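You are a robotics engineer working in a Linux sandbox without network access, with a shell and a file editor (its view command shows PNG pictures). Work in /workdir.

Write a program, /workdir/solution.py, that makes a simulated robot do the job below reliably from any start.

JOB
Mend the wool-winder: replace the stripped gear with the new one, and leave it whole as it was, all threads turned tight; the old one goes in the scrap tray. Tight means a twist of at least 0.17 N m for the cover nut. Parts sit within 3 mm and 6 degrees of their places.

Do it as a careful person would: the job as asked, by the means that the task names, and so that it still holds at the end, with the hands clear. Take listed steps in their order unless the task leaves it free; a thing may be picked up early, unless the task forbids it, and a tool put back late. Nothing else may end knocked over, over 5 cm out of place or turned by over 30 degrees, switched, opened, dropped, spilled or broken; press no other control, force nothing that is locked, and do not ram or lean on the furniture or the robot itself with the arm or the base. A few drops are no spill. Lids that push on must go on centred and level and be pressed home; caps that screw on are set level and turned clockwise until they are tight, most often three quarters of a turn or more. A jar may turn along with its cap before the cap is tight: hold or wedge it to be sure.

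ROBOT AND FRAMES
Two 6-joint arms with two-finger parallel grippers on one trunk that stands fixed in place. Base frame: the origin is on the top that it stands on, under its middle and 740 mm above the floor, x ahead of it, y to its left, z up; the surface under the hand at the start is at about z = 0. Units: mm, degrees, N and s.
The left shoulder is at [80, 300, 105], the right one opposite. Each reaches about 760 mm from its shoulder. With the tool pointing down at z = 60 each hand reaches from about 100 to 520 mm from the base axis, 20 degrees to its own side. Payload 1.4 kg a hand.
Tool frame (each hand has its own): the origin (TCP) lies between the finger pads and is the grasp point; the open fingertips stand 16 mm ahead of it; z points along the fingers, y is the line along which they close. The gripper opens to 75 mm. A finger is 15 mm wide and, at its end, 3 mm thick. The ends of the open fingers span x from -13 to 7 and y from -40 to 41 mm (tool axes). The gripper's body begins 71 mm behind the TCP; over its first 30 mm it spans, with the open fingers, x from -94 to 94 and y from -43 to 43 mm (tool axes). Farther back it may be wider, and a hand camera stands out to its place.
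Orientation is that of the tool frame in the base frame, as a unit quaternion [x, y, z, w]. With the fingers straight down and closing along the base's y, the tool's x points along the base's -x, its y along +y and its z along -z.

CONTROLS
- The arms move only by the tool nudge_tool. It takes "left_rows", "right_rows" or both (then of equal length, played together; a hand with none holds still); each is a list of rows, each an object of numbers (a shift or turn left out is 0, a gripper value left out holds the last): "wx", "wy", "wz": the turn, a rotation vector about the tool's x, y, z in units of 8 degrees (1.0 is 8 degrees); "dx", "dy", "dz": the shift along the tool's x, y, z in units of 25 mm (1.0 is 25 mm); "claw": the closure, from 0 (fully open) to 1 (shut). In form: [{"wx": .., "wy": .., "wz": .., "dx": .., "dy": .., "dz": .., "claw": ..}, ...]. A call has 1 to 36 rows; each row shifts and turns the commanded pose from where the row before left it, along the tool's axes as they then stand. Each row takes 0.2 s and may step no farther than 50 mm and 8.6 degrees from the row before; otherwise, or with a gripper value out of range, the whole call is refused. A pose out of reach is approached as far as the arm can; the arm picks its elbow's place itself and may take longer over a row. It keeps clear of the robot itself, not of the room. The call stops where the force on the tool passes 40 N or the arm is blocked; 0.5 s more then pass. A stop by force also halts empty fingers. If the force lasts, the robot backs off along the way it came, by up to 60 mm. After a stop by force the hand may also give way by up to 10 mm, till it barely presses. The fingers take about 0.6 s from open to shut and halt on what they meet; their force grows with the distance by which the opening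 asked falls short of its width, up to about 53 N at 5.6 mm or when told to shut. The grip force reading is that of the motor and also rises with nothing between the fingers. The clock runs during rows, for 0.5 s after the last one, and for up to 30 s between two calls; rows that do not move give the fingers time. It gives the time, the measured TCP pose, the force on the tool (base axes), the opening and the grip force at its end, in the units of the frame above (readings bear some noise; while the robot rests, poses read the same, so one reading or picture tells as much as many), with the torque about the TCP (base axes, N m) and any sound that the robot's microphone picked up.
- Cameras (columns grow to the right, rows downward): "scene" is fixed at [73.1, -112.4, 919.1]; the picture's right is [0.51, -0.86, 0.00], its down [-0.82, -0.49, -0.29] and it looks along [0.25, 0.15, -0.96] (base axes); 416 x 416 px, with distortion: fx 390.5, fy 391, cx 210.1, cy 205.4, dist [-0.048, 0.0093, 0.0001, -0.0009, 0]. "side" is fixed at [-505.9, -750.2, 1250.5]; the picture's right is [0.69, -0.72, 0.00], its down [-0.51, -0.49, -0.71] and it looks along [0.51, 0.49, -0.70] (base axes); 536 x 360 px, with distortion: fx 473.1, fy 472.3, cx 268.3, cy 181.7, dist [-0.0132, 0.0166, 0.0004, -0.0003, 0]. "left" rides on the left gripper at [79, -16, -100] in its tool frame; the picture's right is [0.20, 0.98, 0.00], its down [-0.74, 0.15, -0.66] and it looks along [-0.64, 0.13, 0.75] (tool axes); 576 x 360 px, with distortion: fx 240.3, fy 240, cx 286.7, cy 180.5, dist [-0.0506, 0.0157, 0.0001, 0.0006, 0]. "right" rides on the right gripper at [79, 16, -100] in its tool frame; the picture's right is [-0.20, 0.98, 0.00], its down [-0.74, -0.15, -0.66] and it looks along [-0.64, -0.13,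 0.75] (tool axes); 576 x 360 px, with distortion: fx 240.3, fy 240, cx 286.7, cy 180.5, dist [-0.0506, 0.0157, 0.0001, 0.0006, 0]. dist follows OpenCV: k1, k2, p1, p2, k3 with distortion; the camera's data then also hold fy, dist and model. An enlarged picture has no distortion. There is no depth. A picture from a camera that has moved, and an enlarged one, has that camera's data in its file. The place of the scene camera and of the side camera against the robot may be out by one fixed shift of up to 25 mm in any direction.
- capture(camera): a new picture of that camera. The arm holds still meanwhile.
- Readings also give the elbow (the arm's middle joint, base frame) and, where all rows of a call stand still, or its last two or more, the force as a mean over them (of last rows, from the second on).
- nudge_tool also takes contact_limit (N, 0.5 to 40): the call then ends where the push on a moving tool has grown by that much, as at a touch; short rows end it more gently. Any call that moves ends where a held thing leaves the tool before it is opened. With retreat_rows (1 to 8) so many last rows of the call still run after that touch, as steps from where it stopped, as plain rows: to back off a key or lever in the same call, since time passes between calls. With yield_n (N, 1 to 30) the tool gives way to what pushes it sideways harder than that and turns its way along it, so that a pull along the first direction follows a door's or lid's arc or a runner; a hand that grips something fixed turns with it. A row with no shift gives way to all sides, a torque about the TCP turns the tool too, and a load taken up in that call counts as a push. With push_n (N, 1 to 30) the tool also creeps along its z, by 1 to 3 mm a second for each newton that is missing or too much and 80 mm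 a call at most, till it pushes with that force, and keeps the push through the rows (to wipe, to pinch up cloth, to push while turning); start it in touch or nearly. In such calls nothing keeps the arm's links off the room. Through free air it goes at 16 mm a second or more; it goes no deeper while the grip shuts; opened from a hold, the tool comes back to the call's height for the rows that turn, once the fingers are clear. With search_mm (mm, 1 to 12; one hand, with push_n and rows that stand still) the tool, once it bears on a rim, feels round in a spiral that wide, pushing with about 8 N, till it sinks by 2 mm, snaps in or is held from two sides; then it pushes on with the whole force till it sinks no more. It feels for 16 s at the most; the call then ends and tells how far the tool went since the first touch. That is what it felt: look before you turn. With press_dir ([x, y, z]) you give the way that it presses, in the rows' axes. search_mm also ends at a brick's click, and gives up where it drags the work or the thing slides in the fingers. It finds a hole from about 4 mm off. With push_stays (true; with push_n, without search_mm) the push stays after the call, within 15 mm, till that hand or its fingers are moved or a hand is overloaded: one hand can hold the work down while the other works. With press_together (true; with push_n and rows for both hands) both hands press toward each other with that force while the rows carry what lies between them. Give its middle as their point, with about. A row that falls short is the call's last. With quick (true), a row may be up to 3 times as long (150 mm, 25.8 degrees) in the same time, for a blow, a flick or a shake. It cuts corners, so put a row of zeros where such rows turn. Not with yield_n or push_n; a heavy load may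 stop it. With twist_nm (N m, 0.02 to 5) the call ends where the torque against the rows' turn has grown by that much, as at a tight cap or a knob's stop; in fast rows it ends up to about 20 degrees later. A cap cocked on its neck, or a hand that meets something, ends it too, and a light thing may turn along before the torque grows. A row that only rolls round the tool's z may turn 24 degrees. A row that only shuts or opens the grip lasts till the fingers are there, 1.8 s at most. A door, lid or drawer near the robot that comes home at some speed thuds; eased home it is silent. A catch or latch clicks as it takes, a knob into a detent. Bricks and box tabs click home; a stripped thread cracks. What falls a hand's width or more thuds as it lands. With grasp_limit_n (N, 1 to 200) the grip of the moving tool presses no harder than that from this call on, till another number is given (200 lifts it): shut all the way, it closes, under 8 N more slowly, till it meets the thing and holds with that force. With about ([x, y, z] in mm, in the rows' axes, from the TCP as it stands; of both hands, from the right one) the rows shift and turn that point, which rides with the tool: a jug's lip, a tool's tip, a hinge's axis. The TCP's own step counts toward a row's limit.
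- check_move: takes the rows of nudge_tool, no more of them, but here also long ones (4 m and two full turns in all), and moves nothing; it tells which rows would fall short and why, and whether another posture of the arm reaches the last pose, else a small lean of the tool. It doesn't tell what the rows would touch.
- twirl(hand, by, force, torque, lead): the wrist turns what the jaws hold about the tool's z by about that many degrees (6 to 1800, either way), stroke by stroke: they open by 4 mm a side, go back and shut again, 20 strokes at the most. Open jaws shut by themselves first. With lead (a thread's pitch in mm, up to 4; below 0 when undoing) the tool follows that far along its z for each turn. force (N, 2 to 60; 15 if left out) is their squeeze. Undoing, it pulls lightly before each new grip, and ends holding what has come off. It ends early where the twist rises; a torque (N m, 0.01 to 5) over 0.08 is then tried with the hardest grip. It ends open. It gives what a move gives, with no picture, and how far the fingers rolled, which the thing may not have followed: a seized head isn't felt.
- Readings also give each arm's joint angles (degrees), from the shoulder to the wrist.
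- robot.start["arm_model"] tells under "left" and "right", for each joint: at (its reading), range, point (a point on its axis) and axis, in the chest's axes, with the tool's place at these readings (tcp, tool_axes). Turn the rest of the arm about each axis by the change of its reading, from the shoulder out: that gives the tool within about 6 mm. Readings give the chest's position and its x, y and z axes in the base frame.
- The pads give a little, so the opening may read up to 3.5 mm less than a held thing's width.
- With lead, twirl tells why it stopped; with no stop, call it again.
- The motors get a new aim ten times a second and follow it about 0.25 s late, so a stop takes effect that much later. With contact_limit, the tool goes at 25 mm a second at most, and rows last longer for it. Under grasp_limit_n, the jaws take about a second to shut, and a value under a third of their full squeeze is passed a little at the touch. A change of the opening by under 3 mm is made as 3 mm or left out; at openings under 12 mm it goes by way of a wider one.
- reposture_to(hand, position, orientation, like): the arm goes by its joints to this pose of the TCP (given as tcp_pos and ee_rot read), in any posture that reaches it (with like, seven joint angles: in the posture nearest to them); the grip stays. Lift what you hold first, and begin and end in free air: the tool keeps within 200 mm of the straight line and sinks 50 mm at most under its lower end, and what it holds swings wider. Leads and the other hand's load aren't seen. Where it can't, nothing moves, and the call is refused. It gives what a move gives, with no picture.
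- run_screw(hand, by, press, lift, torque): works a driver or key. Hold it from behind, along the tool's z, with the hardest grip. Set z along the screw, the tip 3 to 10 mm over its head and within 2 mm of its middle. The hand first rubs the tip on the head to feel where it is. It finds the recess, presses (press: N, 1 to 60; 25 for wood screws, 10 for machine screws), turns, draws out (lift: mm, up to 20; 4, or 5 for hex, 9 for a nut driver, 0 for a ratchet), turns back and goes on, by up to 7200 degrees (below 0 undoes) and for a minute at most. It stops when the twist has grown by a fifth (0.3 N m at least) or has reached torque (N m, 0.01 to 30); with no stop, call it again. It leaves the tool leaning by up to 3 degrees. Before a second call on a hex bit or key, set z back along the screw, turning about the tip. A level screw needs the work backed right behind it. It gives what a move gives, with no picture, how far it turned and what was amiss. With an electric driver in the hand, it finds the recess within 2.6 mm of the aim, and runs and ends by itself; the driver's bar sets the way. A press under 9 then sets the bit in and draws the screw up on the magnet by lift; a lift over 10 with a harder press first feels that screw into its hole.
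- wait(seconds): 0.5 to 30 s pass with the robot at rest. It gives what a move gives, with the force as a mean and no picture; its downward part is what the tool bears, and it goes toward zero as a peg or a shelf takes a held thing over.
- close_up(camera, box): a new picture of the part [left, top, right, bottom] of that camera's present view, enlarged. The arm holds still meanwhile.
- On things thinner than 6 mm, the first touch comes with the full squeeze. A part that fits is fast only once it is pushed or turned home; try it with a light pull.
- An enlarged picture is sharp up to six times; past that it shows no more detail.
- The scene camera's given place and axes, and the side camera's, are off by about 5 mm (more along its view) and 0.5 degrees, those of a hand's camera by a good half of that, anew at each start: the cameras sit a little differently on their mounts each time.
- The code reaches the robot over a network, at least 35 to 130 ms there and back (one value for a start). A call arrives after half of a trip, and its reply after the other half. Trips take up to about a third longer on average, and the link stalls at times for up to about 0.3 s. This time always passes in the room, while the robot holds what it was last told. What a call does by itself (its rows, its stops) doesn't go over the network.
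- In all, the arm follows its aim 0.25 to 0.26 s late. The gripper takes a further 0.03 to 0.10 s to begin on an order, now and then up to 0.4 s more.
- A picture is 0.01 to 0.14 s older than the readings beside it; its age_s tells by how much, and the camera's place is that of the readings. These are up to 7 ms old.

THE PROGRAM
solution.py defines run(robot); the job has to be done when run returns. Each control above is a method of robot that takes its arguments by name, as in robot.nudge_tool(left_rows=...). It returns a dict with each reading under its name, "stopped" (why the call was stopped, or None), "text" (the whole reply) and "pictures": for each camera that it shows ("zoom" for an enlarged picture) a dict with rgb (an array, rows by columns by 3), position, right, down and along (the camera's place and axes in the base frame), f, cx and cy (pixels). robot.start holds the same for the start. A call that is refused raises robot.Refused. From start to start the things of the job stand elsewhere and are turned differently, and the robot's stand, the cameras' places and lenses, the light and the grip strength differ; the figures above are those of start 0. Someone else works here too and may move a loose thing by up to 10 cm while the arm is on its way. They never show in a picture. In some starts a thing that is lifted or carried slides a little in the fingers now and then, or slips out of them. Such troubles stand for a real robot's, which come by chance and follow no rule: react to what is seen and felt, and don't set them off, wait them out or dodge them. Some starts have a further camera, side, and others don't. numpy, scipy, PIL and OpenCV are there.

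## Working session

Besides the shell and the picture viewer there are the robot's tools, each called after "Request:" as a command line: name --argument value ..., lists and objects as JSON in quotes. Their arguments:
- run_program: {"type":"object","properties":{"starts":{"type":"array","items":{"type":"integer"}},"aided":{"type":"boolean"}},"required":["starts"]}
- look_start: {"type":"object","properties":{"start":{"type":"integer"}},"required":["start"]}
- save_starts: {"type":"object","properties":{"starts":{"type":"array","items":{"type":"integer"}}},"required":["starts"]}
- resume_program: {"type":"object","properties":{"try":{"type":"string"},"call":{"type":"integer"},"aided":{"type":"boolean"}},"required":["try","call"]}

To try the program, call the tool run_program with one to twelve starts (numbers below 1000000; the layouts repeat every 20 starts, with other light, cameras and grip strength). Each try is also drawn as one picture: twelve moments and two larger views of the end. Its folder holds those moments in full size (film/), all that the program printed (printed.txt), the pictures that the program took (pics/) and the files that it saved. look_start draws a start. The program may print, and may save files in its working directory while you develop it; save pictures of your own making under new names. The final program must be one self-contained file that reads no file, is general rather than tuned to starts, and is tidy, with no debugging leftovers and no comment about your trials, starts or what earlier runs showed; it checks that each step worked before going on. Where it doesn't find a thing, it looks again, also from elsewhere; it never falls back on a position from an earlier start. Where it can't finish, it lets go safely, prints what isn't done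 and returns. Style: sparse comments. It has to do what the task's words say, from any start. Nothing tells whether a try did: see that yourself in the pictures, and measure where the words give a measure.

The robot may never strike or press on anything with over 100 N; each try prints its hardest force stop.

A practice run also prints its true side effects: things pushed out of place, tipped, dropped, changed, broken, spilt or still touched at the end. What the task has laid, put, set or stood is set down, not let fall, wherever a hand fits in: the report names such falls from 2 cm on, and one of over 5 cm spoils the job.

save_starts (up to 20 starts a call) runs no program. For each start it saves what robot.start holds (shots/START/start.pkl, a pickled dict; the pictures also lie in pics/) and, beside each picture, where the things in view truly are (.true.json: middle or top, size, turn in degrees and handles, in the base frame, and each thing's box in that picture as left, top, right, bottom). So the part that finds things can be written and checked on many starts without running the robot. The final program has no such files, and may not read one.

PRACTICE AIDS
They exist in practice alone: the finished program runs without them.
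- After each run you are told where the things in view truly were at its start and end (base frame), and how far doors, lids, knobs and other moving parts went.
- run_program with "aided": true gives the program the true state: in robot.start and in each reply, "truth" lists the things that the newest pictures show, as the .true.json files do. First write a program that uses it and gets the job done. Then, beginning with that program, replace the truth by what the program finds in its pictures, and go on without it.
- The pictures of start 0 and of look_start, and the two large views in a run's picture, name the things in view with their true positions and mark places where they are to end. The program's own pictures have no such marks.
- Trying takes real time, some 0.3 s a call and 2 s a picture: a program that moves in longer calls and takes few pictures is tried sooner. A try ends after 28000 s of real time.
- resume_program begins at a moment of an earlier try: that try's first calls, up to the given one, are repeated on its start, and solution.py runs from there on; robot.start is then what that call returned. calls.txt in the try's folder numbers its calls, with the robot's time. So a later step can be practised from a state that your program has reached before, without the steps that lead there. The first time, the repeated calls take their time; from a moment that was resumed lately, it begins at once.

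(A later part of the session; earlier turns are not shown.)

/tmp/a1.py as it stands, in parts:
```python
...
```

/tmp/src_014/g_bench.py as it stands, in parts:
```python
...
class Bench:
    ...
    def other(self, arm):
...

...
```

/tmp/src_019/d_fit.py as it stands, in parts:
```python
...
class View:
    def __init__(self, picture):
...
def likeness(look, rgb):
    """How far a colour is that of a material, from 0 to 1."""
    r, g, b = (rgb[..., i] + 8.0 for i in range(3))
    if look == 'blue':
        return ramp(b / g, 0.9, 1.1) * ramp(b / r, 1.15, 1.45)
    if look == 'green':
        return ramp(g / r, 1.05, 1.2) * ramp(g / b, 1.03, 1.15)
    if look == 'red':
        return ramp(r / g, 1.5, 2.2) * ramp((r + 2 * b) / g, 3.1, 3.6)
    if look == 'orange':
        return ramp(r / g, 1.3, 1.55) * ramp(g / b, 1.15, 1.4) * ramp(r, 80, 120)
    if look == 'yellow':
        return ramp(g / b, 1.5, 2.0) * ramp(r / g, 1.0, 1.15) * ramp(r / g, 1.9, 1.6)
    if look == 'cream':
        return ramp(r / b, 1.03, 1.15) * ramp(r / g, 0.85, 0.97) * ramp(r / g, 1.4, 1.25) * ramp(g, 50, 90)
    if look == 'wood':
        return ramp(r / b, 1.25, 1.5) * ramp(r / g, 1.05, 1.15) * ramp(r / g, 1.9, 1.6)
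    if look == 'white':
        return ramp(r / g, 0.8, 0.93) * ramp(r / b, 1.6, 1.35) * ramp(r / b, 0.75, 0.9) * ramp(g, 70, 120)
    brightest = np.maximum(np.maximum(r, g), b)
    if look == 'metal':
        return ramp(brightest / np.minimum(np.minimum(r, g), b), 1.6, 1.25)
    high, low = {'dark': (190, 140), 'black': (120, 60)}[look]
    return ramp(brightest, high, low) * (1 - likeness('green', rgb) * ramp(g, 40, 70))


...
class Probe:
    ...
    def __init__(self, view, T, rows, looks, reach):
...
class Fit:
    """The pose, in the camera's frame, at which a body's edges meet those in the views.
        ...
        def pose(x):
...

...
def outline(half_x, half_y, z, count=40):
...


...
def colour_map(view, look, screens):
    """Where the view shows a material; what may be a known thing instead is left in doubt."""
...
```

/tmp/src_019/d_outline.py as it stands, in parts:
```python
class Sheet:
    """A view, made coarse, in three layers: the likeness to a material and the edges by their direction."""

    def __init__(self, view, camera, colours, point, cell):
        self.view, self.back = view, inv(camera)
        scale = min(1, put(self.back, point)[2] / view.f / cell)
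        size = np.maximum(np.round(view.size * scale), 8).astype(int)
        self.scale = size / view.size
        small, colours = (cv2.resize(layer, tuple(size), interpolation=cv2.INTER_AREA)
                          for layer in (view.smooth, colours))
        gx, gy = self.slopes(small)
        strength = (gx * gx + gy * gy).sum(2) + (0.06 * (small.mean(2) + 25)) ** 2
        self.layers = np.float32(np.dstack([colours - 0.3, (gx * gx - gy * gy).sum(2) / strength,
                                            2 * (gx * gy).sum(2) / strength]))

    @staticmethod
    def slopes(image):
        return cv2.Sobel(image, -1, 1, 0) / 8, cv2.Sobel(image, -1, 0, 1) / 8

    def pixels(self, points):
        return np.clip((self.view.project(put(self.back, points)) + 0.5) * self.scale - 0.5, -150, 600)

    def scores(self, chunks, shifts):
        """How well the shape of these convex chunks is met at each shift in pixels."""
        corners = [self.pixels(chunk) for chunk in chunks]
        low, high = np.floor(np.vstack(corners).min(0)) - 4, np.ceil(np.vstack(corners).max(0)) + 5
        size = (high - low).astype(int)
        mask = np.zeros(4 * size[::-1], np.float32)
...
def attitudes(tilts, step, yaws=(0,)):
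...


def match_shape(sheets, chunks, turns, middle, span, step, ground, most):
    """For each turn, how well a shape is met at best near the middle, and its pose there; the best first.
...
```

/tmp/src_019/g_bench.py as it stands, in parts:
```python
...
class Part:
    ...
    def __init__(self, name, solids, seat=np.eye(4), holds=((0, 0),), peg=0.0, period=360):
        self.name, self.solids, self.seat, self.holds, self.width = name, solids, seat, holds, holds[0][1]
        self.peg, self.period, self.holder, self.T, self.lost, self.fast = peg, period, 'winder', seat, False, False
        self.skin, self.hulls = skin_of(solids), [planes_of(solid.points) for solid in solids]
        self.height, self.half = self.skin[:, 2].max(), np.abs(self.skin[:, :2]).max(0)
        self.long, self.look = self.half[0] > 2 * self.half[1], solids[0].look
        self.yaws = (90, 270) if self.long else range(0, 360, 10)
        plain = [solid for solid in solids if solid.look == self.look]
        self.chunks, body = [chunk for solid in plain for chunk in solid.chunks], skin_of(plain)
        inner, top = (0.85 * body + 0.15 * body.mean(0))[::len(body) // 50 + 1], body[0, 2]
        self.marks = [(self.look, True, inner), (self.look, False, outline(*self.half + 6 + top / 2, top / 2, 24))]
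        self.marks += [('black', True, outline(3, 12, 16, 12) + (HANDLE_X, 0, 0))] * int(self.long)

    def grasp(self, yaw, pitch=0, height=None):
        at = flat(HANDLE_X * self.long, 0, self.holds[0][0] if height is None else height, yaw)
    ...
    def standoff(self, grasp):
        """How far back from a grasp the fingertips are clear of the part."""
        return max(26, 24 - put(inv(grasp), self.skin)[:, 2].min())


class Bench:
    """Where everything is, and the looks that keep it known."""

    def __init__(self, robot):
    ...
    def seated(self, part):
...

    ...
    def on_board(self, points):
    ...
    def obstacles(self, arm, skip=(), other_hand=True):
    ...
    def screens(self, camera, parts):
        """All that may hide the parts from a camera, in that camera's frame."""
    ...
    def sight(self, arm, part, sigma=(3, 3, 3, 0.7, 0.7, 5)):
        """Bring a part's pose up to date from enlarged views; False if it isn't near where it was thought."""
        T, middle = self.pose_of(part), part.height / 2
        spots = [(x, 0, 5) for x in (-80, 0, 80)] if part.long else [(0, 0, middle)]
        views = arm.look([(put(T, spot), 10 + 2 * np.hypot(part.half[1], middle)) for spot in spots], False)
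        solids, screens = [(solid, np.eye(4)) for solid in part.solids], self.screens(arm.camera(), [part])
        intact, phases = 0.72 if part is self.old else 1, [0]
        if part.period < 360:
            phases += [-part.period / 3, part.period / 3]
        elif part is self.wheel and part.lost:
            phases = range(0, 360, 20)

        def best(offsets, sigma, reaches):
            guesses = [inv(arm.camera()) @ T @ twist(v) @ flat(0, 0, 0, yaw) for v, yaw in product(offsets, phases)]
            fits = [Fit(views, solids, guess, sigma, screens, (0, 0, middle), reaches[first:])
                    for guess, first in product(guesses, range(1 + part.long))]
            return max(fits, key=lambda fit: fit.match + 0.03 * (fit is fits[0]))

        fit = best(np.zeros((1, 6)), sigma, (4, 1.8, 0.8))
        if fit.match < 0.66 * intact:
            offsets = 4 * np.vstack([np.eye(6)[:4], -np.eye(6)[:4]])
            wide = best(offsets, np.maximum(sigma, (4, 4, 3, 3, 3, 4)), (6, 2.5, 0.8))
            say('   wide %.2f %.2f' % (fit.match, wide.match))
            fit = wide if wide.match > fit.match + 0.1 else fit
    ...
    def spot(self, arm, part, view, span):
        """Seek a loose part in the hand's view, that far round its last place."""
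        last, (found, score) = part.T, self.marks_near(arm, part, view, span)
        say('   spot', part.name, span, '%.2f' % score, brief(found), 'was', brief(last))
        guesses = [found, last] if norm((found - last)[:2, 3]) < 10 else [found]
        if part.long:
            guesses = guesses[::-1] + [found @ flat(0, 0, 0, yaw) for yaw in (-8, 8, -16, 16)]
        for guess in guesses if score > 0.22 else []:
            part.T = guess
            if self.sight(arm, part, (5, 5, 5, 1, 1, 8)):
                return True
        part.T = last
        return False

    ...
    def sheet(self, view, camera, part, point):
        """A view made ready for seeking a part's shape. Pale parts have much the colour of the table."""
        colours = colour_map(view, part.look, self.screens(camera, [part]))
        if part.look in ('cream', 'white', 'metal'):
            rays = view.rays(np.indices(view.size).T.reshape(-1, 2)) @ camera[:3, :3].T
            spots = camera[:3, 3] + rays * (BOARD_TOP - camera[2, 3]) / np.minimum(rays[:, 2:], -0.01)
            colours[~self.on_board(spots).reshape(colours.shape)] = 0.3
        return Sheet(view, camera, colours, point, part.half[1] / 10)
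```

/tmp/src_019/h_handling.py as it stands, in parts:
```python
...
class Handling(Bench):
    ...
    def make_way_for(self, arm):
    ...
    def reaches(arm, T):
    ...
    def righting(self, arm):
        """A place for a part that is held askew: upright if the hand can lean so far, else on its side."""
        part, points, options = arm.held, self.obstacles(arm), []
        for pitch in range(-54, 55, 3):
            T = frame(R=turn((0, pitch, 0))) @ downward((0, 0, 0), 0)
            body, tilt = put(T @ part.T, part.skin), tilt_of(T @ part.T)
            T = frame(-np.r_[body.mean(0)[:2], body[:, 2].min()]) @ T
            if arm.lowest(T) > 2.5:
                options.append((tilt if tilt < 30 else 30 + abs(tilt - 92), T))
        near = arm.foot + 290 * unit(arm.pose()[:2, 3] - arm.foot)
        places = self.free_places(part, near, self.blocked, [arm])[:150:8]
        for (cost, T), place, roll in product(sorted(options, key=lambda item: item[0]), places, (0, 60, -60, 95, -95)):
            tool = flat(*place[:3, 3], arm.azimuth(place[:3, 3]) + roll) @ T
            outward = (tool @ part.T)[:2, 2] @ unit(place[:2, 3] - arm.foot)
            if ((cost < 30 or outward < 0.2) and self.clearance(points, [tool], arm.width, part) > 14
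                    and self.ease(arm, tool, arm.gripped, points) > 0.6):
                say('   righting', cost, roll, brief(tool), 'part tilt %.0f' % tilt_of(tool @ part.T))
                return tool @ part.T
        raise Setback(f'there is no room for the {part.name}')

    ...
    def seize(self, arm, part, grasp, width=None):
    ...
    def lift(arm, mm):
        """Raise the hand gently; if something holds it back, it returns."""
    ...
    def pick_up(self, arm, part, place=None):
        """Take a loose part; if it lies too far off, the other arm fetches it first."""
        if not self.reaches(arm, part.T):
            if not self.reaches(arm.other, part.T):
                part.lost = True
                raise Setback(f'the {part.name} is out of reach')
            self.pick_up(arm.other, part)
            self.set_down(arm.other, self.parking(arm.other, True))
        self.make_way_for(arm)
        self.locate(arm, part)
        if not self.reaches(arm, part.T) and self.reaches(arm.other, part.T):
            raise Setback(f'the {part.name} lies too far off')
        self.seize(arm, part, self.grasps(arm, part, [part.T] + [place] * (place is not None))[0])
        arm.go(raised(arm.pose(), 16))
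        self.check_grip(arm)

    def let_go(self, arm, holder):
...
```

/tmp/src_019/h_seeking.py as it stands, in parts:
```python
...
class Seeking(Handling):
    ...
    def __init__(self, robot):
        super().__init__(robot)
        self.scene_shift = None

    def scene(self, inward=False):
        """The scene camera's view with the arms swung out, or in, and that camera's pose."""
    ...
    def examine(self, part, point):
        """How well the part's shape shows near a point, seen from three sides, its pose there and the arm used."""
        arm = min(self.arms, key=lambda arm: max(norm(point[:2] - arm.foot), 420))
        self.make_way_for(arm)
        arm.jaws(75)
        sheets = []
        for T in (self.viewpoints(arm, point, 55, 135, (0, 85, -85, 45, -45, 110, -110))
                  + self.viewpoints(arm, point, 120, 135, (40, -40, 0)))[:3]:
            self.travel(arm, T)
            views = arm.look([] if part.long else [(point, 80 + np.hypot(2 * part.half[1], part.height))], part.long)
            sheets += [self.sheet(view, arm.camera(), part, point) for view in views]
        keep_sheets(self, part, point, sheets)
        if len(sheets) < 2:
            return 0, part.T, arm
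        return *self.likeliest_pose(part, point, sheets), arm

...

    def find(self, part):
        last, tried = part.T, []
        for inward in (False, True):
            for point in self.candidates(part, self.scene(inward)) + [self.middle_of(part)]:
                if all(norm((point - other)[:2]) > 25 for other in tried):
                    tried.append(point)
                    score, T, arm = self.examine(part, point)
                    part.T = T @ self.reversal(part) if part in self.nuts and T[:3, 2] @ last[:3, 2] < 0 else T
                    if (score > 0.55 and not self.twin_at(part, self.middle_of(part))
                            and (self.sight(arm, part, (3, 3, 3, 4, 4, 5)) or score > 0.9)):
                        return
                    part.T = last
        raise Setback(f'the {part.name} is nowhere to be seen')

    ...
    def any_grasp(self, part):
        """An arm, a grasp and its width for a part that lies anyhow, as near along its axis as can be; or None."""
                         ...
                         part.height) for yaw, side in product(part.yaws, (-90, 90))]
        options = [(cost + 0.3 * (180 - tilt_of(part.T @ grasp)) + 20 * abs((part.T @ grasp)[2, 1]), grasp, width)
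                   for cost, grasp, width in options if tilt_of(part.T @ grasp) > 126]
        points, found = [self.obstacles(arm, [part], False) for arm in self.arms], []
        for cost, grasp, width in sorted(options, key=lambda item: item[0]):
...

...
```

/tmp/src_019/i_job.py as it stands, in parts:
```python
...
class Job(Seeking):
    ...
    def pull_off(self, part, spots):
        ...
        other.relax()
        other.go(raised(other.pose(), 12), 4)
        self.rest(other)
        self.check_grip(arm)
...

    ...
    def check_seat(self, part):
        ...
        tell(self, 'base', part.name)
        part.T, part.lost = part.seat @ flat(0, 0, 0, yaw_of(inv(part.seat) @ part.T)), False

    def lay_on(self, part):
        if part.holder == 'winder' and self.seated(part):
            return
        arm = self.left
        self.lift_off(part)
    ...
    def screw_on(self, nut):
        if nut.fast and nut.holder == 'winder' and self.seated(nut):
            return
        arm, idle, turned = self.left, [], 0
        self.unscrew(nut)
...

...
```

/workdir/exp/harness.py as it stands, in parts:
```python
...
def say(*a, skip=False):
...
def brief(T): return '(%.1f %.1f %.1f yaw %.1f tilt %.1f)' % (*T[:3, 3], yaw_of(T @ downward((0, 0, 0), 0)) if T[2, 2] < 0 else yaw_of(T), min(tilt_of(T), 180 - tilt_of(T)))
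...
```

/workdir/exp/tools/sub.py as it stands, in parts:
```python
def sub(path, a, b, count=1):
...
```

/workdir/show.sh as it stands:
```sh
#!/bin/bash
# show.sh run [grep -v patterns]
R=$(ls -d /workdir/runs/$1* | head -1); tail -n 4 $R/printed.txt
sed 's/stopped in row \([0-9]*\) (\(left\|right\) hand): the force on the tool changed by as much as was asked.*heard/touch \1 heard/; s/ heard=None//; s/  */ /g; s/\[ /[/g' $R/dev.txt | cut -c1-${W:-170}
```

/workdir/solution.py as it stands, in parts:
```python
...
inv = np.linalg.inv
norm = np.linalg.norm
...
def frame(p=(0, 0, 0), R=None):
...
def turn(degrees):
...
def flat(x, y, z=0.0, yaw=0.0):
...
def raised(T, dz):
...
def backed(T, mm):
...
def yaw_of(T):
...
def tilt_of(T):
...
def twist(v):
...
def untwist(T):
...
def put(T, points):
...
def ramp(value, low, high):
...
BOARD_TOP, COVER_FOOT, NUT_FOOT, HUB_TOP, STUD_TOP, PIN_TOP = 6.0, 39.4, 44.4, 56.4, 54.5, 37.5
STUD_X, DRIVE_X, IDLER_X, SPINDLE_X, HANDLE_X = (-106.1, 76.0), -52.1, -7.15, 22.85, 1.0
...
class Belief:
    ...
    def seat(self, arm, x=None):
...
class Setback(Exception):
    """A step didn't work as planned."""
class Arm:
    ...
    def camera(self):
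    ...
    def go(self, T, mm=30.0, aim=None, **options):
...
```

```bash
cd /workdir; python3 /tmp/a1.py 019_start109 108 140 right 2>&1 | grep -v "close_up\|capture" | cut -c1-260; for r in runs/01[89]_start*/; do awk -v r=$r '/=====/{f=0} /===== pull_off/{f=1; w=$3} f&&/ hold /{h=$0} f&&/lower/&&h{l=$0} f&&/bear right -24/{gsub(/ +/," ",h); gsub(/ +/," ",l); s=$0; gsub(/ +/," ",s); print substr(r,6,13), w, substr(h,index(h,"yaw")), "|", substr(l,7,22), substr(l,length(l)-4), "|", substr(s,16,24), substr(s, length(s)-22); h=""}' $r/dev.txt; done
```

```text
pictures 0 calls 447
112 2 [-2.92 15.11 12.77 -0.23 -0.02 -0.03]  {} | t165.2 [282.6 128.2  86.5] yaw 162 F [0.4, 0.9, 0.9] M [0.0, 0.05, 0.0] w 0.0  
113 12 [-2.17  9.98  7.74 -0.28 -0.21 -0.04]  {'contact_limit': 5} | t168.2 [285.2 132.   80.9] yaw 163 F [0.5, -1.8, 3.4] M [0.02, -0.02, 0.05] w 0.0  
114 19 [-6.28 25.44  2.98 -5.07 -1.63  0.47]  {} | t172.7 [284.1 132.4  78.5] yaw 163 F [-0.4, -1.0, 9.5] M [0.1, 0.05, 0.02] w 0.0  
115 19 [-5.84 25.42  3.17 -5.11 -1.55  0.57]  {} | t177.1 [283.9 131.4  74.9] yaw 163 F [-2.3, -4.3, 16.0] M [0.05, -0.04, 0.0] w 0.0  
116 19 [-5.38 25.36  3.33 -5.14 -1.47  0.67]  {} | t181.5 [282.3 129.5  68.9] yaw 164 F [-1.8, -2.3, 18.5] M [0.11, -0.01, 0.02] w 0.0  
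117 0 [0. 0. 0. 0. 0. 0.]  {'grasp_limit_n': 200} | t182.3 [282.3 129.5  68.8] yaw 164 F [-0.2, -1.2, 17.3] M [0.13, -0.06, 0.01] w 0.0  
118 0 [0. 0. 0. 0. 0. 0.]  {} | t183.3 [282.3 129.5  68.8] yaw 164 F [-0.3, -2.0, 17.8] M [0.09, -0.07, -0.02] w 0.0  
123 0 [0. 0. 0. 0. 0. 0.]  {} | t185.5 [282.4 129.5  68.9] yaw 164 F [-0.6, -2.2, 18.4] M [0.05, -0.08, 0.05] w 0.0  
124 0 [0. 0. 0. 0. 0. 0.]  {'contact_limit': 8} | t188.3 [282.4 129.6  68.9] yaw 164 F [-1.2, -0.6, 17.8] M [0.09, -0.09, -0.02] w 0.0  
125 0 [0. 0. 0. 0. 0. 0.]  {} | t189.1 [282.3 129.6  69. ] yaw 164 F [0.0, -0.9, 18.3] M [0.08, -0.09, -0.02] w 0.0  
126 0 [0. 0. 0. 0. 0. 0.]  {'grasp_limit_n': 40} | t190.7 [282.3 129.6  69. ] yaw 164 F [-1.0, -2.4, 18.2] M [0.1, -0.06, 0.04] w 0.0  
127 0 [0. 0. 0. 0. 0. 0.]  {} | t191.9 [282.4 129.6  69. ] yaw 164 F [0.0, -0.9, 19.1] M [0.09, -0.08, 0.04] w 0.0  
128 0 [0. 0. 0. 0. 0. 0.]  {} | t193.1 [282.3 129.7  69. ] yaw 164 F [-1.4, -0.7, 18.2] M [0.09, -0.1, 0.01] w 0.0  
129 0 [0. 0. 0. 0. 0. 0.]  {} | t194.3 [282.4 129.7  69. ] yaw 164 F [-1.2, -1.6, 17.3] M [0.09, -0.06, 0.02] w 0.0  
130 0 [0. 0. 0. 0. 0. 0.]  {} | t195.5 [282.4 129.7  69.1] yaw 164 F [-0.6, -1.2, 17.9] M [0.11, -0.04, 0.0] w 0.0  
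131 0 [0. 0. 0. 0. 0. 0.]  {} | t196.7 [282.3 129.7  69.1] yaw 164 F [-0.5, -0.4, 17.7] M [0.07, -0.09, 0.01] w 0.0  
132 0 [0. 0. 0. 0. 0. 0.]  {} | t197.9 [282.4 129.8  69.1] yaw 164 F [0.4, -1.9, 18.0] M [0.09, -0.04, -0.03] w 0.0  
133 0 [0. 0. 0. 0. 0. 0.]  {} | t199.1 [282.4 129.8  69.2] yaw 164 F [-1.1, -1.6, 16.9] M [0.05, -0.05, -0.02] w 0.0  pop
134 0 [0. 0. 0. 0. 0. 0.]  {} | t200.8 [282.4 129.8  69.3] yaw 164 F [-0.8, -1.5, 17.2] M [0.05, -0.07, 0.04] w 0.0  
136 36 [  9.98 -49.2  -15.87  10.28   3.08  -1.14]  {} | t208.7 [283.8 133.3  78.5] yaw 164 F [0.5, 1.2, 5.5] M [0.02, -0.09, -0.01] w 0.0  
137 18 [  5.82 -25.07  -3.13   5.05   1.55  -0.56]  {} | t212.9 [284.5 133.9  80.1] yaw 164 F [-0.1, -0.1, 3.3] M [-0.07, -0.06, 0.05] w 0.0  
138 5 [ 1.95 -9.27 -7.44  0.    0.    0.  ]  {} | t214.5 [282.8 128.7  82.5] yaw 164 F [1.6, 4.1, -5.4] M [0.02, -0.15, -0.08] w 0.0  
139 33 [ 152.54  354.66 -493.32   -6.12  -67.32 -133.83]  {} | t221.8 [ 203.5 -488.8  145.1] yaw -50 F [2.5, -0.5, 0.4] M [0.0, 0.02, -0.01] w 0.0  
018_start25/ cone yaw -20.1 tilt 40.0) [112. -8. 19.7] |  [0.55 2.14 2.82] [0.3  True |  [-4.37 -4.83 -6.98] [-1 06] [-1.9 -2. 16.8] 0.0
018_start25/ hand yaw 8.6 tilt 40.0) [76. -0. 62.4] |  [0.25 0.88 0.93] [ 0.  True |  [-1.88 -3.34 -5.51] [-1 1] [-1.2 -1.7 20. ] 0.0
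018_start44/ cone yaw -6.5 tilt 50.0) [112. -8. 19.7] |  [1.62 5.31 0.18] [ 1.  True |  [ 0. -1.28 -4.94] [-1.1 5] [-1.6 -2.5 20.7] 0.0
018_start44/ hand yaw 47.7 tilt 30.0) [76. 0. 62.4] |  [-1.16 1.76 0.11] [0.  True |  [ 1.31 -1.42 -3.87] [-0 8] [ 0.3 -0.3 21.4] 0.0
018_start46/ cone yaw 18.1 tilt 40.0) [112. -8. 19.7] |  [-0.06 1.07 1.98] [0.  True |  [ 0.78 -3.17 -4.84] [-1 5] [ 1.2 -0.4 21. ] 0.0
018_start46/ hand yaw 22.8 tilt 50.0) [76. -0. 62.4] |  [-0.07 1.03 1.13] [ 0  True |  [ 0.01 -3.05 -5.89] [-1 5] [-1.4 -1.4 19.7] 0.0
018_start47/ cone yaw -23.4 tilt 40.0) [112. -8. 19.7] |  [0.44 1.17 0.96] [0.3  True |  [-1.69 -6. -6.09] [-2.1 4] [-1.4 -1.1 15. ] 0.0
018_start47/ hand yaw 29.8 tilt 30.0) [76. 0. 62.4] |  [-0.49 0.46 0.58] [-0  True |  [ 1.17 -1.71 -2.96] [-0 5 ] [ 0.2 1.2 17.9] 0.0
018_start48/ cone yaw -4.3 tilt 40.0) [112. -8. 19.7] |  [-1.06 0.89 1.48] [ 0  True |  [-1.29 -3.42 -5.24] [-1 4] [-1.8 -2.6 21.5] 0.0
018_start48/ hand yaw 24.1 tilt 40.0) [76. 0. 62.4] |  [-0.85 0.48 0.82] [ 0  True |  [ 2.26 -3.29 -5.98] [-1 76] [ 0.4 0.6 20.6] 0.0
018_start49/ cone yaw -13.5 tilt 40.0) [112. -8. 19.7] |  [0.68 1.92 3.02] [ 0.  True |  [-2.33 -4.55 -6.68] [-1 4] [-0.6 -3.3 19.7] 0.0
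018_start49/ hand yaw -37.1 tilt 50.0) [76. 0. 62.4] |  [0.16 1.69 1.91] [ 0.  True |  [-1.53 -5.11 -9.61] [-1 3] [-0.8 -3.8 18.9] 0.0
018_start50/ cone yaw 20.9 tilt 40.0) [112. -8. 19.7] |  [-0.67 0.37 2.36] [ 0  True |  [-0.13 -3.1 -4.88] [-1. 6] [-0.2 -2.8 20. ] 0.0
018_start50/ hand yaw 0.0 tilt 40.0) [76. 0. 62.4] |  [-0.7 0.57 1.78] [-0.  True |  [ 0.95 -4.11 -6.12] [-1  ] [-1.7 -0.1 18.4] 0.0
018_start54/ cone yaw 134.5 tilt 40.0) [112. -8. 19.7] |  [1.31 1.66 1.33] [0.3  True |  [-2.41 -4.76 -5.48] [-1 02] [ 0.8 1.8 13.8] 0.0
018_start54/ hand yaw 157.1 tilt 40.0) [76. 0. 62.4] |  [1.47 1.83 0.47] [ 0.  True |  [-2.64 -4.01 -7.93] [-1 23] [ 2.1 0.5 12.7] 0.0
018_start55/ cone yaw -10.4 tilt 40.0) [112. -8. 19.7] |  [-0.48 2.15 1.85] [-0  True |  [-2.61 -4.16 -5.11] [-1 9] [-1.4 -2.7 18.8] 0.0
018_start55/ hand yaw 41.5 tilt 30.0) [76. -0. 62.4] |  [ 0.04 -0.22 0.3 ] [-  True |  [-0.05 -1.83 -4.72] [-0 41] [ 0. -0.9 22.4] 0.0
018_start56/ cone yaw -3.6 tilt 40.0) [112. -8. 19.7] |  [0.55 0.88 2.18] [ 0.  True |  [-1.79 -3.25 -6.16] [-0 5] [-1.6 -4.2 21.4] 0.0
018_start56/ hand yaw 25.1 tilt 40.0) [76. 0. 62.4] |  [-0.8 1.39 0.95] [0.3  True |  [ 0.61 -2.62 -5.56] [-1 1] [-1.5 -2.1 19.9] 0.0
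018_start57/ cone yaw 157.0 tilt 40.0) [112. -8. 19.7] |  [1.6 2.95 3.38] [ 0.5  True |  [-5.03 -4.51 -7.31] [-1 7] [ 0.5 -0.7 14.7] 0.0
018_start57/ hand yaw -17.2 tilt 40.0) [76. 0. 62.4] |  [0.98 2.1 1.37] [ 0.7  True |  [-2.57 -4.53 -7.37] [-1 1] [-0.8 -0.9 17.1] 0.0
018_start58/ cone yaw -41.2 tilt 40.0) [112. -8. 19.7] |  [2.39 2.08 2.06] [ 0.  True |  [-3.26 -4.9 -7.09] [-2. 4] [-1.3 -2.7 17.1] 0.0
018_start58/ hand yaw 158.4 tilt 40.0) [76. -0. 62.4] |  [1.64 1.42 1.19] [ 0.  True |  [-4.38 -2.11 -8.06] [-1 3] [-1.4 -1.6 18.1] 0.0
019_start100/ cone yaw -1.0 tilt 40.0) [112. -8. 19.7] |  [0.45 0.89 2.2 ] [0.7  True |  [-1.68 -4.41 -6.04] [-1 63] [-2. -2.4 20.5] 0.0
019_start100/ hand yaw 52.3 tilt 40.0) [76. -0. 62.4] |  [-0.04 0.66 1.51] [ 0  True |  [ 0.45 -2.97 -5.63] [-1 8] [-0.9 -0.9 19.9] 0.0
019_start101/ cone yaw 145.1 tilt 40.0) [112. -8. 19.7] |  [-0.05 0.52 1.11] [ 0  True |  [-3.08 -3.56 -6.8 ] [-1 5] [-2.1 -3.4 20.2] 0.0
019_start101/ hand yaw 143.1 tilt 40.0) [76. -0. 62.4] |  [ 1.81 1.51 -0.04] [   True |  [-4.21 -3.26 -7.45] [-1 8] [-2.4 -3.4 19.9] 0.0
019_start102/ cone yaw 153.6 tilt 40.0) [112. -8. 19.7] |  [1.33 1.91 2.08] [ 0.  True |  [-3.65 -4.91 -7.37] [-1 07] [ 1.2 -1. 16. ] 0.0
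019_start103/ cone yaw -25.1 tilt 40.0) [112. -8. 19.7] |  [-0.21 -0.02 2.17] [   True |  [-1.97 -4.47 -5.76] [-0 55] [-1. -0.2 17.4] 0.0
019_start103/ hand yaw 27.6 tilt 30.0) [76. -0. 62.4] |  [-0.92 -0.03 0.78] [0  True |  [ 0.95 -2.25 -4.33] [-0 2] [-0.4 -1.1 20.8] 0.0
019_start104/ cone yaw -6.6 tilt 50.0) [112. -8. 19.7] |  [-0.01 2.96 -0.25] [  False |  [-0.36 -1.34 -4.98] [-0 0.69] [-2. -1. 22.] 0.0
019_start104/ hand yaw 47.7 tilt 30.0) [76. -0. 62.4] |  [0.23 1.22 1.27] [ 0.  True |  [ 2.47 -3.25 -4.21] [-1 2 ] [ 1.7 0.7 19.5] 0.0
019_start105/ cone yaw -20.0 tilt 40.0) [112. -8. 19.7] |  [0.23 1.59 2.84] [ 0.  True |  [-4.55 -3.59 -6.13] [-1 5] [-0.1 -1.2 17. ] 0.0
019_start105/ hand yaw 33.6 tilt 50.0) [76. -0. 62.4] |  [1.45 4.74 0.8 ] [ 2. False |  [-3.96 -3.3 -8.48] [-1. 2] [-0.2 -0.6 19.8] 0.0
019_start106/ cone yaw 18.0 tilt 40.0) [112. -8. 19.7] |  [-0.41 0.41 2.05] [0.  True |  [-0.74 -2.2 -4.93] [-1. 91] [-1.8 -1. 19.9] 0.0
019_start106/ hand yaw 47.7 tilt 50.0) [76. -0. 62.4] |  [1.57 3.37 0.51] [ 1. False |  [-1.5 -1.54 -6.66] [-0. 82] [-2.1 -2. 21.6] 0.0
019_start107/ cone yaw -23.6 tilt 40.0) [112. -8. 19.7] |  [0. 0.95 1.33] [ 0.44  True |  [-1.76 -5.54 -6.3 ] [-1 7] [-0.7 -0.8 14.9] 0.0
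019_start107/ hand yaw 30.0 tilt 30.0) [76. -0. 62.4] |  [-2.09 -0.39 0.47] [-  True |  [ 1.59 -2.5 -2.77] [-0. 2] [ 1.1 -0.3 19.9] 0.0
019_start108/ cone yaw -4.3 tilt 40.0) [112. -8. 19.7] |  [1. 2.52 1.33] [ 0.57  True |  [-1.44 -4.85 -5.12] [-1 4 ] [-2. -1.2 18. ] 0.0
019_start108/ hand yaw 24.1 tilt 50.0) [76. -0. 62.4] |  [ 3.73 5.61 -0.73] [  False |  [-2.84 -2.93 -8.62] [-0 62] [-0.3 -1. 18.8] 0.0
019_start109/ cone yaw -13.6 tilt 40.0) [112. -8. 19.7] |  [1.65 1.53 2.01] [0.5  True |  [-0.86 -5.13 -6.16] [-1 3] [ 0.4 -1.1 17.2] 0.0
019_start109/ hand yaw 162.8 tilt 50.0) [76. -0. 62.4] |  [3.18 4.03 0.1 ] [ 1. False |  [ -2.77 -2.73 -11.91] [ 8] [-1.8 -2.3 18.5] 0.0
019_start110/ cone yaw 21.0 tilt 40.0) [112. -8. 19.7] |  [-0.22 2.32 2.72] [0.  True |  [ 0.02 -2.82 -5.3 ] [-1 1] [-1.2 -1.6 20.1] 0.0
019_start110/ hand yaw 50.0 tilt 30.0) [76. -0. 62.4] |  [-1.19 -0.04 0.6 ] [   True |  [ 1.24 -1.76 -4.44] [-1 17] [ 0.1 0.7 20.4] 0.0
019_start111/ cone yaw 142.9 tilt 40.0) [112. -8. 19.7] |  [0.66 1.47 1.37] [ 0.  True |  [-0.71 -4.7 -5.4 ] [-1. 8] [-1.1 -2.3 18.3] 0.0
019_start111/ hand yaw 140.6 tilt 40.0) [76. -0. 62.4] |  [ 2.67 2.15 -0.51] [   True |  [-0.15 -3.51 -7.26] [-1 4] [-1.6 -3.2 18.1] 0.0
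```

```bash
cd /workdir; W=190 ./show.sh 019_start101 | grep -v "winder left\|winder right\|bear\|turned\|touch" | awk '/lay_on new gear/{f=1} f' | head -48; echo; grep -h "spot cover" runs/01[89]*/dev.txt | awk '{print $3, $4}' | sort | uniq -c | awk '{printf "%s:%s(%s) ", $2, $3, $1}'
```

```text
===== lay_on new gear n 527 t 894 15:38:23
 spot new gear 16 0.92 (244.6 -7.6 6.0 yaw 0.0 tilt 0.0) was (237.6 -5.8 6.0 yaw 0.0 tilt 0.0)
 sight 532 new gear 0.80 57 [-2.57 2.78 1.09 -1.07 -0.58 0.15] (242.1 -4.8 7.1 yaw 0.2 tilt 1.2)
 sight 535 new gear 0.78 52 [-0.39 -0.07 -1.06 0.29 -0.14 0.02] (241.7 -4.9 6.0 yaw 0.2 tilt 1.1)
 at grasp [-0.24 -0.03 0.26 -0.19 -0.05 0.02] [-0.3 0.6 -0.6]
 wide 0.60 0.60
 sight 541 new gear 0.60 32 [-0.07 0.23 0.84 -0.04 0.15 0.19] (241.9 -4.7 20.1 yaw 0.2 tilt 0.8)
DROP new gear n 542 (283.7 87.1 41.4 yaw 42.4 tilt 0.4)
SETBACK the new gear has slipped out 
 truth winder base [297.0, 214.0, 52.0] -126.0 0 [6.0, 97.0]
 truth new gear [290.0, 70.0, 20.0] 79.0 0 [11.0, 29.0]
== checkpoint 544 setback t=921
 candidates [('1.01', array([382.82, 193.41, 25. ])), ('0.95', array([276.11, 41.82, 25. ])), ('0.77', array([318.38, 101. , 15. ])), ('0.74', array([367.95, 175.93, 55. ]))]
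== checkpoint 562 sheets new gear [382.82 193.41 25. ] t=952
 shapes [('0.71', '(383.7 196.3 7.4 yaw 42.4 tilt 7.0)', '7'), ('0.71', '(382.9 197.0 12.3 yaw 42.7 tilt 22.4)', '22'), ('0.71', '(383.8 197.1 10.8 yaw 39.5 tilt 20.9)', '21'), ('0.72', '(38
 wide 0.14 0.15
 sight 563 new gear 0.14 43 [-0.23 -0.6 -0.63 0.82 -1.31 -1.94] (385.7 200.9 23.8 yaw 139.4 tilt 16.3)
== checkpoint 570 sheets new gear [276.11 41.82 25. ] t=967
 shapes [('0.93', '(285.2 72.6 16.5 yaw 43.3 tilt 28.9)', '29'), ('0.93', '(284.2 76.9 26.8 yaw 139.5 tilt 29.9)', '150'), ('0.91', '(283.1 76.7 26.9 yaw -109.7 tilt 29.5)', '151'), ('0.92',
 wide 0.54 0.59
 sight 571 new gear 0.54 57 [-3.11 0.98 2.15 1.37 -3.68 1.71] (281.5 76.9 23.9 yaw 137.6 tilt 26.1)
 truth new gear [290.0, 70.0, 20.0] 79.0 0 [11.0, 29.0]
SETBACK the hands have no room at the new gear 
 truth winder base [297.0, 214.0, 52.0] -126.0 0 [6.0, 97.0]
 truth new gear [290.0, 70.0, 20.0] 79.0 0 [11.0, 29.0]
== checkpoint 573 setback t=967
 candidates [('1.00', array([382.82, 193.41, 25. ])), ('0.95', array([276.61, 40.82, 25. ])), ('0.77', array([318.38, 101. , 15. ])), ('0.74', array([367.95, 175.93, 55. ]))]
== checkpoint 592 sheets new gear [382.82 193.41 25. ] t=1001
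 shapes [('0.71', '(384.5 196.3 8.2 yaw 70.5 tilt 12.2)', '12'), ('0.72', '(385.8 201.0 23.8 yaw 112.1 tilt 29.6)', '150'), ('0.72', '(383.2 196.3 11.5 yaw 66.0 tilt 20.8)', '21'), ('0.72', 
 wide 0.12 0.17
 sight 593 new gear 0.12 55 [-0.91 -0.11 -1.39 0.32 1.71 -1.05] (386.0 202.4 24.8 yaw 113.6 tilt 30.2)
== checkpoint 600 sheets new gear [276.61 40.82 25. ] t=1017
 shapes [('0.92', '(284.2 75.0 26.6 yaw 110.2 tilt 21.6)', '158'), ('0.91', '(284.6 71.5 16.1 yaw 70.9 tilt 26.7)', '27'), ('0.91', '(283.9 75.8 25.9 yaw -136.1 tilt 25.4)', '155'), ('0.91',
 wide 0.58 0.65
 sight 601 new gear 0.58 52 [-2.37 3.47 4.56 1.1 -5.71 -7.24] (280.4 74.2 21.8 yaw 117.4 tilt 15.8)
 truth new gear [290.0, 70.0, 20.0] 79.0 0 [11.0, 29.0]
SETBACK the hands have no room at the new gear 
 truth winder base [297.0, 214.0, 52.0] -126.0 0 [6.0, 97.0]
 truth new gear [290.0, 70.0, 20.0] 79.0 0 [11.0, 29.0]
== checkpoint 603 setback t=1017
 candidates [('1.00', array([382.82, 193.41, 25. ])), ('0.96', array([276.61, 40.82, 25. ])), ('0.78', array([318.38, 101. , 15. ])), ('0.74', array([367.95, 175.93, 55. ]))]
== checkpoint 622 sheets new gear [382.82 193.41 25. ] t=1052
 shapes [('0.68', '(384.2 195.2 9.0 yaw 76.2 tilt 16.1)', '16'), ('0.71', '(383.1 196.1 12.8 yaw 78.8 tilt 24.1)', '24'), ('0.71', '(386.4 200.6 23.2 yaw 104.9 tilt 29.6)', '150'), ('0.70', 
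 wide 0.11 0.14
 sight 623 new gear 0.11 49 [-0.67 1.37 0.8 0.31 0.53 -0.22] (382.0 196.0 14.1 yaw 78.6 tilt 24.7)
== checkpoint 630 sheets new gear [276.61 40.82 25. ] t=1068
 shapes [('0.92', '(284.1 76.9 26.3 yaw 103.7 tilt 25.3)', '155'), ('0.92', '(284.4 71.5 15.9 yaw 79.4 tilt 27.3)', '27'), ('0.93', '(284.3 75.1 26.6 yaw -142.9 tilt 21.9)', '158'), ('0.92',
 wide 0.59 0.66

120:0.11(1) 120:0.15(2) 120:0.18(1) 120:0.19(1) 120:0.20(2) 120:0.21(3) 120:0.24(1) 120:0.25(1) 120:0.26(1) 120:0.27(1) 130:0.47(1) 130:0.49(1) 130:0.51(1) 130:0.55(1) 130:0.63(1) 16:0.28(1) 16:0.34(1) 16:0.35(3) 16:0.37(1) 16:0.40(1) 16:0.43(1) 16:0.48(3) 16:0.49(1) 16:0.50(2) 16:0.51(1) 16:0.53(1) 16:0.54(1) 16:0.56(2) 16:0.58(1) 16:0.59(2) 16:0.60(2) 16:0.61(1) 16:0.62(1) 16:0.63(4) 16:0.68(1) 16:0.77(1) nut:16(54) 
```

```bash
cd /workdir; W=230 ./show.sh 019_start103 | grep -v "winder left\|winder right\|bear\|turned\|touch\|truth winder" | awk '/DROP stripped/{f=1} f' | head -42
```

```text
DROP stripped gear n 472 (248.2 -35.9 43.3 yaw 160.9 tilt 2.4)
SETBACK the stripped gear has slipped out 
 truth stripped gear [247.0, -28.0, 21.0] 168.0 24 [5.0, 38.0]
== checkpoint 474 setback t=787
 spot cover 120 0.26 (305.9 116.2 6.0 yaw -97.4 tilt 0.0) was (227.3 115.2 6.8 yaw -87.2 tilt 0.3)
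 wide 0.07 0.08
 sight 484 cover 0.07 26 [3.54 0.51 0.96 -0.01 0.02 0.58] (305.9 112.6 7.0 yaw -96.8 tilt 0.0)
 wide 0.02 0.08
 sight 487 cover 0.02 56 [1.79 0.16 0.28 -0. 0. 2.13] (305.5 114.4 6.3 yaw -103.3 tilt 0.0)
 wide 0.08 0.08
 sight 490 cover 0.08 29 [2.87 2.09 1.95 -0.02 0.03 -0.67] (308.0 113.3 7.9 yaw -90.1 tilt 0.0)
 wide 0.02 0.07
 sight 493 cover 0.02 128 [-1.91 -0.38 -0.85 -0. 0. 2.58] (306.3 118.1 5.2 yaw -110.8 tilt 0.0)
 wide 0.07 0.12
 sight 496 cover 0.07 29 [1.91 2.39 1.28 -0.03 0.01 2.43] (308.5 114.6 7.3 yaw -79.0 tilt 0.0)
 candidates [('1.36', array([257.35, -21.7 , 13. ])), ('1.34', array([253.41, -22.59, 15. ])), ('0.75', array([313.61, 81.38, 24.71])), ('0.62', array([305.58, 170.17, 15. ]))]
== checkpoint 506 sheets stripped gear [257.35 -21.7 13. ] t=826
 shapes [('1.57', '(255.3 -27.6 13.7 yaw 159.0 tilt 28.1)', '28'), ('1.55', '(250.9 -28.0 23.2 yaw -102.7 tilt 25.0)', '155'), ('1.56', '(255.3 -28.0 13.7 yaw 167.1 tilt 26.7)', '27'), ('1.54', '(251.0 -27.6 24.1 yaw 142.2 tilt 24
 sight 507 stripped gear 0.66 35 [-0.54 -0.05 -0.44 5.69 -2.65 -3.63] (255.9 -27.8 13.5 yaw 154.5 tilt 23.0)
 truth stripped gear [247.0, -28.0, 21.0] 168.0 24 [5.0, 38.0]
 fetch left pitch 0 (245.1 -27.8 38.9 yaw 4.5 tilt 23.0) 15.5
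 sight 511 stripped gear 0.56 52 [-1.45 -0.44 -0.21 -1.51 1.58 -0.21] (257.4 -28.0 13.9 yaw 154.4 tilt 25.1)
 at grasp [-0.33 -0.62 -0.09 -0.21 0.08 -0.12] [0.3 -0.3 0.8]
 wide 0.39 0.45
 sight 520 stripped gear 0.39 32 [-0.51 -0.75 -0.18 -1.38 -0.72 -1.53] (257.5 -26.9 32.8 yaw 153.1 tilt 25.1)
 wide 0.40 0.51
 sight 522 stripped gear 0.51 34 [0.39 0.62 0.54 0.59 -0.47 0.04] (222.3 -64.6 26.7 yaw 82.5 tilt 0.4)
 lower [0.15 -0.09 1.64] [0.04 -0.24 -0.12] [-1. 1.6 0.4] True
 lower [0.15 0.31 1.25] [0.04 -0.24 -0.18] [-0.6 1.7 -0.3] True
 sight 528 stripped gear 0.56 55 [-0.43 1.15 0.45 -0.32 1.14 1.34] (220.6 -64.7 7.7 yaw 83.4 tilt 1.2)
 truth stripped gear [216.0, -64.0, 15.0] 99.0 0 [6.0, 24.0]
===== lift_off stripped gear n 529 t 860 15:36:48
== checkpoint 529 lift_off t=860
===== scrap stripped gear n 529 t 860 15:36:48
 tray 0.99 (240.4 -188.4 6.0 yaw -157.7 tilt 0.0) was (237.6 -185.7 6.0 yaw -159.0 tilt 0.0)
 spot stripped gear 16 0.96 (221.3 -63.4 6.0 yaw 83.4 tilt 0.0) was (220.6 -64.7 7.7 yaw 83.4 tilt 1.2)
 sight 536 stripped gear 0.73 57 [0.2 0.42 1.02 -0.54 -0.47 0.51] (220.9 -63.1 7.0 yaw 83.9 tilt 0.7)
 sight 539 stripped gear 0.73 55 [0.02 -0.95 -0.09 -0.15 -0.03 -0.14] (221.8 -63.2 6.9 yaw 83.8 tilt 0.9)
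 at grasp [0.02 0.25 0.51 -0.01 -0. 0.17] [-0.7 -1.2 1.7]
 sight 546 stripped gear 0.68 32 [0.63 -0.19 -0.23 -0.08 0.16 0.22] (222.5 -61.5 21.0 yaw 83.9 tilt 0.8)
DROP stripped gear n 547 (241.5 -144.7 44.2 yaw 68.7 tilt 0.5)
SETBACK the stripped gear has slipped out 
```

```bash
cd /workdir; cat > /tmp/ed9.py <<'EOF'
exec(open('/tmp/sub.py').read())
sub('src/d_fit.py', "ramp(b / g, 0.9, 1.1) * ramp(b / r, 1.15, 1.45)", "ramp(b / g, 1.0, 1.2) * ramp(b / r, 1.15, 1.45)")
# sheets know what hides the part
sub('src/d_outline.py', """    def __init__(self, view, camera, colours, point, cell):
        self.view, self.back = view, inv(camera)""", """    def __init__(self, view, camera, screens, colours, point, cell):
        self.view, self.back, self.screens = view, inv(camera), screens""")
sub('src/g_bench.py', """        colours = colour_map(view, part.look, self.screens(camera, [part]))
""", """        screens = self.screens(camera, [part])
        colours = colour_map(view, part.look, screens)
""")
sub('src/g_bench.py', "return Sheet(view, camera, colours,", "return Sheet(view, camera, screens, colours,")
sub('src/g_bench.py', """        self.yaws = (90, 270) if self.long else range(0, 360, 10)
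""", """        self.yaws = (90, 270) if self.long else range(0, 360, 10)
        self.phases = (0, -period / 3, period / 3) if period < 360 else (0,)
        self.model = [(solid, np.eye(4)) for solid in solids]
""")
sub('src/g_bench.py', """        self.marks += [('black', True, outline(3, 12, 16, 12) + (HANDLE_X, 0, 0))] * int(self.long)
""", """        self.marks += [('black', True, outline(3, 12, 16, 12) + (HANDLE_X, 0, 0))] * int(self.long)
        self.reversal = frame((0, 0, top), turn((180, 0, 0)))
""")
sub('src/g_bench.py', """        solids, screens = [(solid, np.eye(4)) for solid in part.solids], self.screens(arm.camera(), [part])
        intact, phases = 0.72 if part is self.old else 1, [0]
        if part.period < 360:
            phases += [-part.period / 3, part.period / 3]
        elif part is self.wheel and part.lost:
            phases = range(0, 360, 20)

        def best(offsets, sigma, reaches):
            guesses = [inv(arm.camera()) @ T @ twist(v) @ flat(0, 0, 0, yaw) for v, yaw in product(offsets, phases)]
            fits = [Fit(views, solids, guess, sigma, screens, (0, 0, middle), reaches[first:])
""", """        thought, screens = inv(arm.camera()) @ T, self.screens(arm.camera(), [part])
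        intact = 0.72 if part is self.old else 1

        def best(offsets, sigma, reaches):
            guesses = [thought @ twist(v) @ flat(0, 0, 0, yaw) for v, yaw in product(offsets, part.phases)]
            fits = [Fit(views, part.model, guess, sigma, screens, (0, 0, middle), reaches[first:])
""")
sub('src/g_bench.py', "        for guess in guesses if score > 0.22 else []:", "        for guess in guesses if score > 0.21 + span / 1500 else []:")
sub('src/h_seeking.py', "        self.scene_shift = None\n\n    def scene(", "        self.scene_shift, self.failed = None, []\n\n    def scene(")
a = open('/workdir/src/h_seeking.py').read()
i, j = a.index("        return *self.likeliest_pose"), a.index("    def find(self, part):")
a = a[:i] + '''        return *self.likeliest(part, self.shapes(part, point, sheets), sheets), arm

    def shapes(self, part, point, sheets):
        """The poses near a point at which the part's shape is best met, and the upright one, with their scores."""
        ground, step = BOARD_TOP * self.on_board(point), part.half[1] / 6
        yaws = yaw_of(part.T) + np.arange(-80, 91, 10) if part.long else [yaw_of(part.T)]
        top = 180 if part in (self.cone, self.old, self.new) else 30 if part.long else 90
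        turns, found = attitudes(range(0, top + 1, 30), 30, yaws), []
        middle = np.r_[point[:2], ground + 36]
        rough = match_shape(sheets, part.chunks, turns, middle, (36, 36, 36), step, ground, 60)
        upright = next(item for item in rough if tilt_of(item[1]) < 1)
        for (score, T, spot), steps in zip([upright] + rough, [(0,)] + [(12, 8, 5, 3)] * 4):
            for degrees in steps:
                turns = [T[:3, :3] @ turn(degrees * np.array(v))
                         for v in product((0, -1, 1), (0, -1, 1), (0, -0.5, 0.5) if part.long else [0])]
                score, T, spot = match_shape(sheets, part.chunks, turns, spot, (9, 9, 9), step / 2, ground, 60)[0]
            found.append((score, T))
        say('   shapes', [('%.2f' % s, brief(T), '%.0f' % tilt_of(T)) for s, T in found])
        return sorted(found, key=lambda item: -item[0])

    def variants(self, part, T):
        """The poses that have much the same outline as T. A wheel that lies upside down is propped by its handle."""
        if part is not self.wheel:
            return [T @ flat(0, 0, 0, yaw) for yaw in part.phases]
        return [P @ flat(0, 0, 0, np.degrees(np.arctan2(-P[2, 1], -P[2, 0])) + yaw)
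                for P in (T, T @ part.reversal) if tilt_of(P) < 170
                for yaw in range(0, 360, 20 if tilt_of(P) < 115 else 360)]

    def likeliest(self, part, shapes, sheets):
        """The score and pose that the edges bear out best. A pose at which the part wasn't got counts for less."""
        def alike(A, B):
            return np.abs(put(A - B, [(0, 0, 0), (0, 0, 25)] + [(100, 0, 0)] * int(part.long))).max() < 4

        found = []
        for rank, (score, shape) in enumerate(shapes):
            if score > shapes[0][0] - 0.3 and not any(alike(shape, other) for _, other in shapes[:rank]):
                for T in self.variants(part, shape):
                    trust = np.concatenate([Fit([sheet.view], part.model, sheet.back @ T, (2, 2, 2, 3, 3, 4), sheet.screens,
                                                (0, 0, part.height / 2), (4, 1.8, 0.8)).trust for sheet in sheets])
                    doubt = 0.05 * (tilt_of(T) > 90) + 0.08 * sum(alike(T, pose) for pose, _ in self.failed)
                    found.append((score, T, trust, doubt))
        most = max(len(trust) for _, _, trust, _ in found) + 1
        say('   edges', sorted([('%.2f' % (s + (t - 0.3).sum() / most - d), '%.2f' % s, '%.0f' % tilt_of(T), len(t)) for s, T, t, d in found])[::-1][:8])
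        return max(found, key=lambda item: item[0] + (item[2] - 0.3).sum() / most - item[3])[:2]

''' + a[j:]
a = a.replace('''    @staticmethod
    def reversal(part):
        return frame((0, 0, part.height), turn((180, 0, 0)))

''', '').replace('self.reversal(part)', 'part.reversal')
open('/workdir/src/h_seeking.py', 'w').write(a)
sub('src/h_seeking.py', """        options = [(cost + 0.3 * (180 - tilt_of(part.T @ grasp)) + 20 * abs((part.T @ grasp)[2, 1]), grasp, width)
                   for cost, grasp, width in options if tilt_of(part.T @ grasp) > 126]
""", """
        def awkwardness(T):
            failures = sum(norm(untwist(inv(T) @ tool)) < 13 for _, tool in self.failed)
            return 0.3 * (180 - tilt_of(T)) + 20 * abs(T[2, 1]) + 25 * failures

        options = [(cost + awkwardness(part.T @ grasp), grasp, width)
                   for cost, grasp, width in options if tilt_of(part.T @ grasp) > 126]
""")
sub('src/h_seeking.py', """        self.make_way_for(arm)
        self.seize(arm, part, grasp, width)
        if not self.lift(arm, 20):
            self.let_go(arm, None)
            raise Setback(f'the {part.name} is caught')
""", """        self.make_way_for(arm)
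        self.failed.append((part.T, part.T @ grasp))
        self.seize(arm, part, grasp, width)
        if not self.lift(arm, 20):
            self.let_go(arm, None)
            raise Setback(f'the {part.name} is caught')
        self.failed = []
""")
sub('src/h_handling.py', '''"""A place for a part that is held askew: upright if the hand can lean so far, else on its side."""
        part, points, options = arm.held, self.obstacles(arm), []
''', '''"""A place for a part that is held askew: so that it tips upright if the hand can lean so far, else on its side."""
        part, points, options = arm.held, self.obstacles(arm), []
        steepest = 30 if part in (self.cone, *self.nuts) else 64
''')
sub('src/h_handling.py', "options.append((tilt if tilt < 30 else 30 + abs(tilt - 92), T))", "options.append((tilt if tilt < steepest else 90 + abs(tilt - 92), T))")
sub('src/h_handling.py', "if ((cost < 30 or outward < 0.2)", "if ((cost < 90 or outward < 0.2)")
sub('src/i_job.py', "        other.go(raised(other.pose(), 12), 4)\n", "        other.go(backed(raised(other.pose(), 6), 18), 4)\n")
sub('src/i_job.py', """        part.T, part.lost = part.seat @ flat(0, 0, 0, yaw_of(inv(part.seat) @ part.T)), False

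    def lay_on(self, part):
        if part.holder == 'winder' and self.seated(part):
            return
""", """        part.settle()

    def lay_on(self, part):
        if part.holder == 'winder' and self.seated(part):
            return part.settle()
""")
sub('src/i_job.py', """        if nut.fast and nut.holder == 'winder' and self.seated(nut):
            return
""", """        if nut.fast and nut.holder == 'winder' and self.seated(nut):
            return nut.settle()
""")
sub('src/g_bench.py', """        return max(26, 24 - put(inv(grasp), self.skin)[:, 2].min())
""", """        return max(26, 24 - put(inv(grasp), self.skin)[:, 2].min())

    def settle(self):
        \"\"\"Note that it is in its seat.\"\"\"
        self.T, self.lost = self.seat @ flat(0, 0, 0, yaw_of(inv(self.seat) @ self.T)), False
""")
EOF
python3 /tmp/ed9.py && ./build.sh && python3 /tmp/lint.py solution.py; awk 'length>120' solution.py
```

```text
unused var edges step
unused var best score
unused attr set()
undefined set()
        """A place for a part that is held askew: so that it tips upright if the hand can lean so far, else on its side."""
                    trust = np.concatenate([Fit([sheet.view], part.model, sheet.back @ T, (2, 2, 2, 3, 3, 4), sheet.screens,
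```

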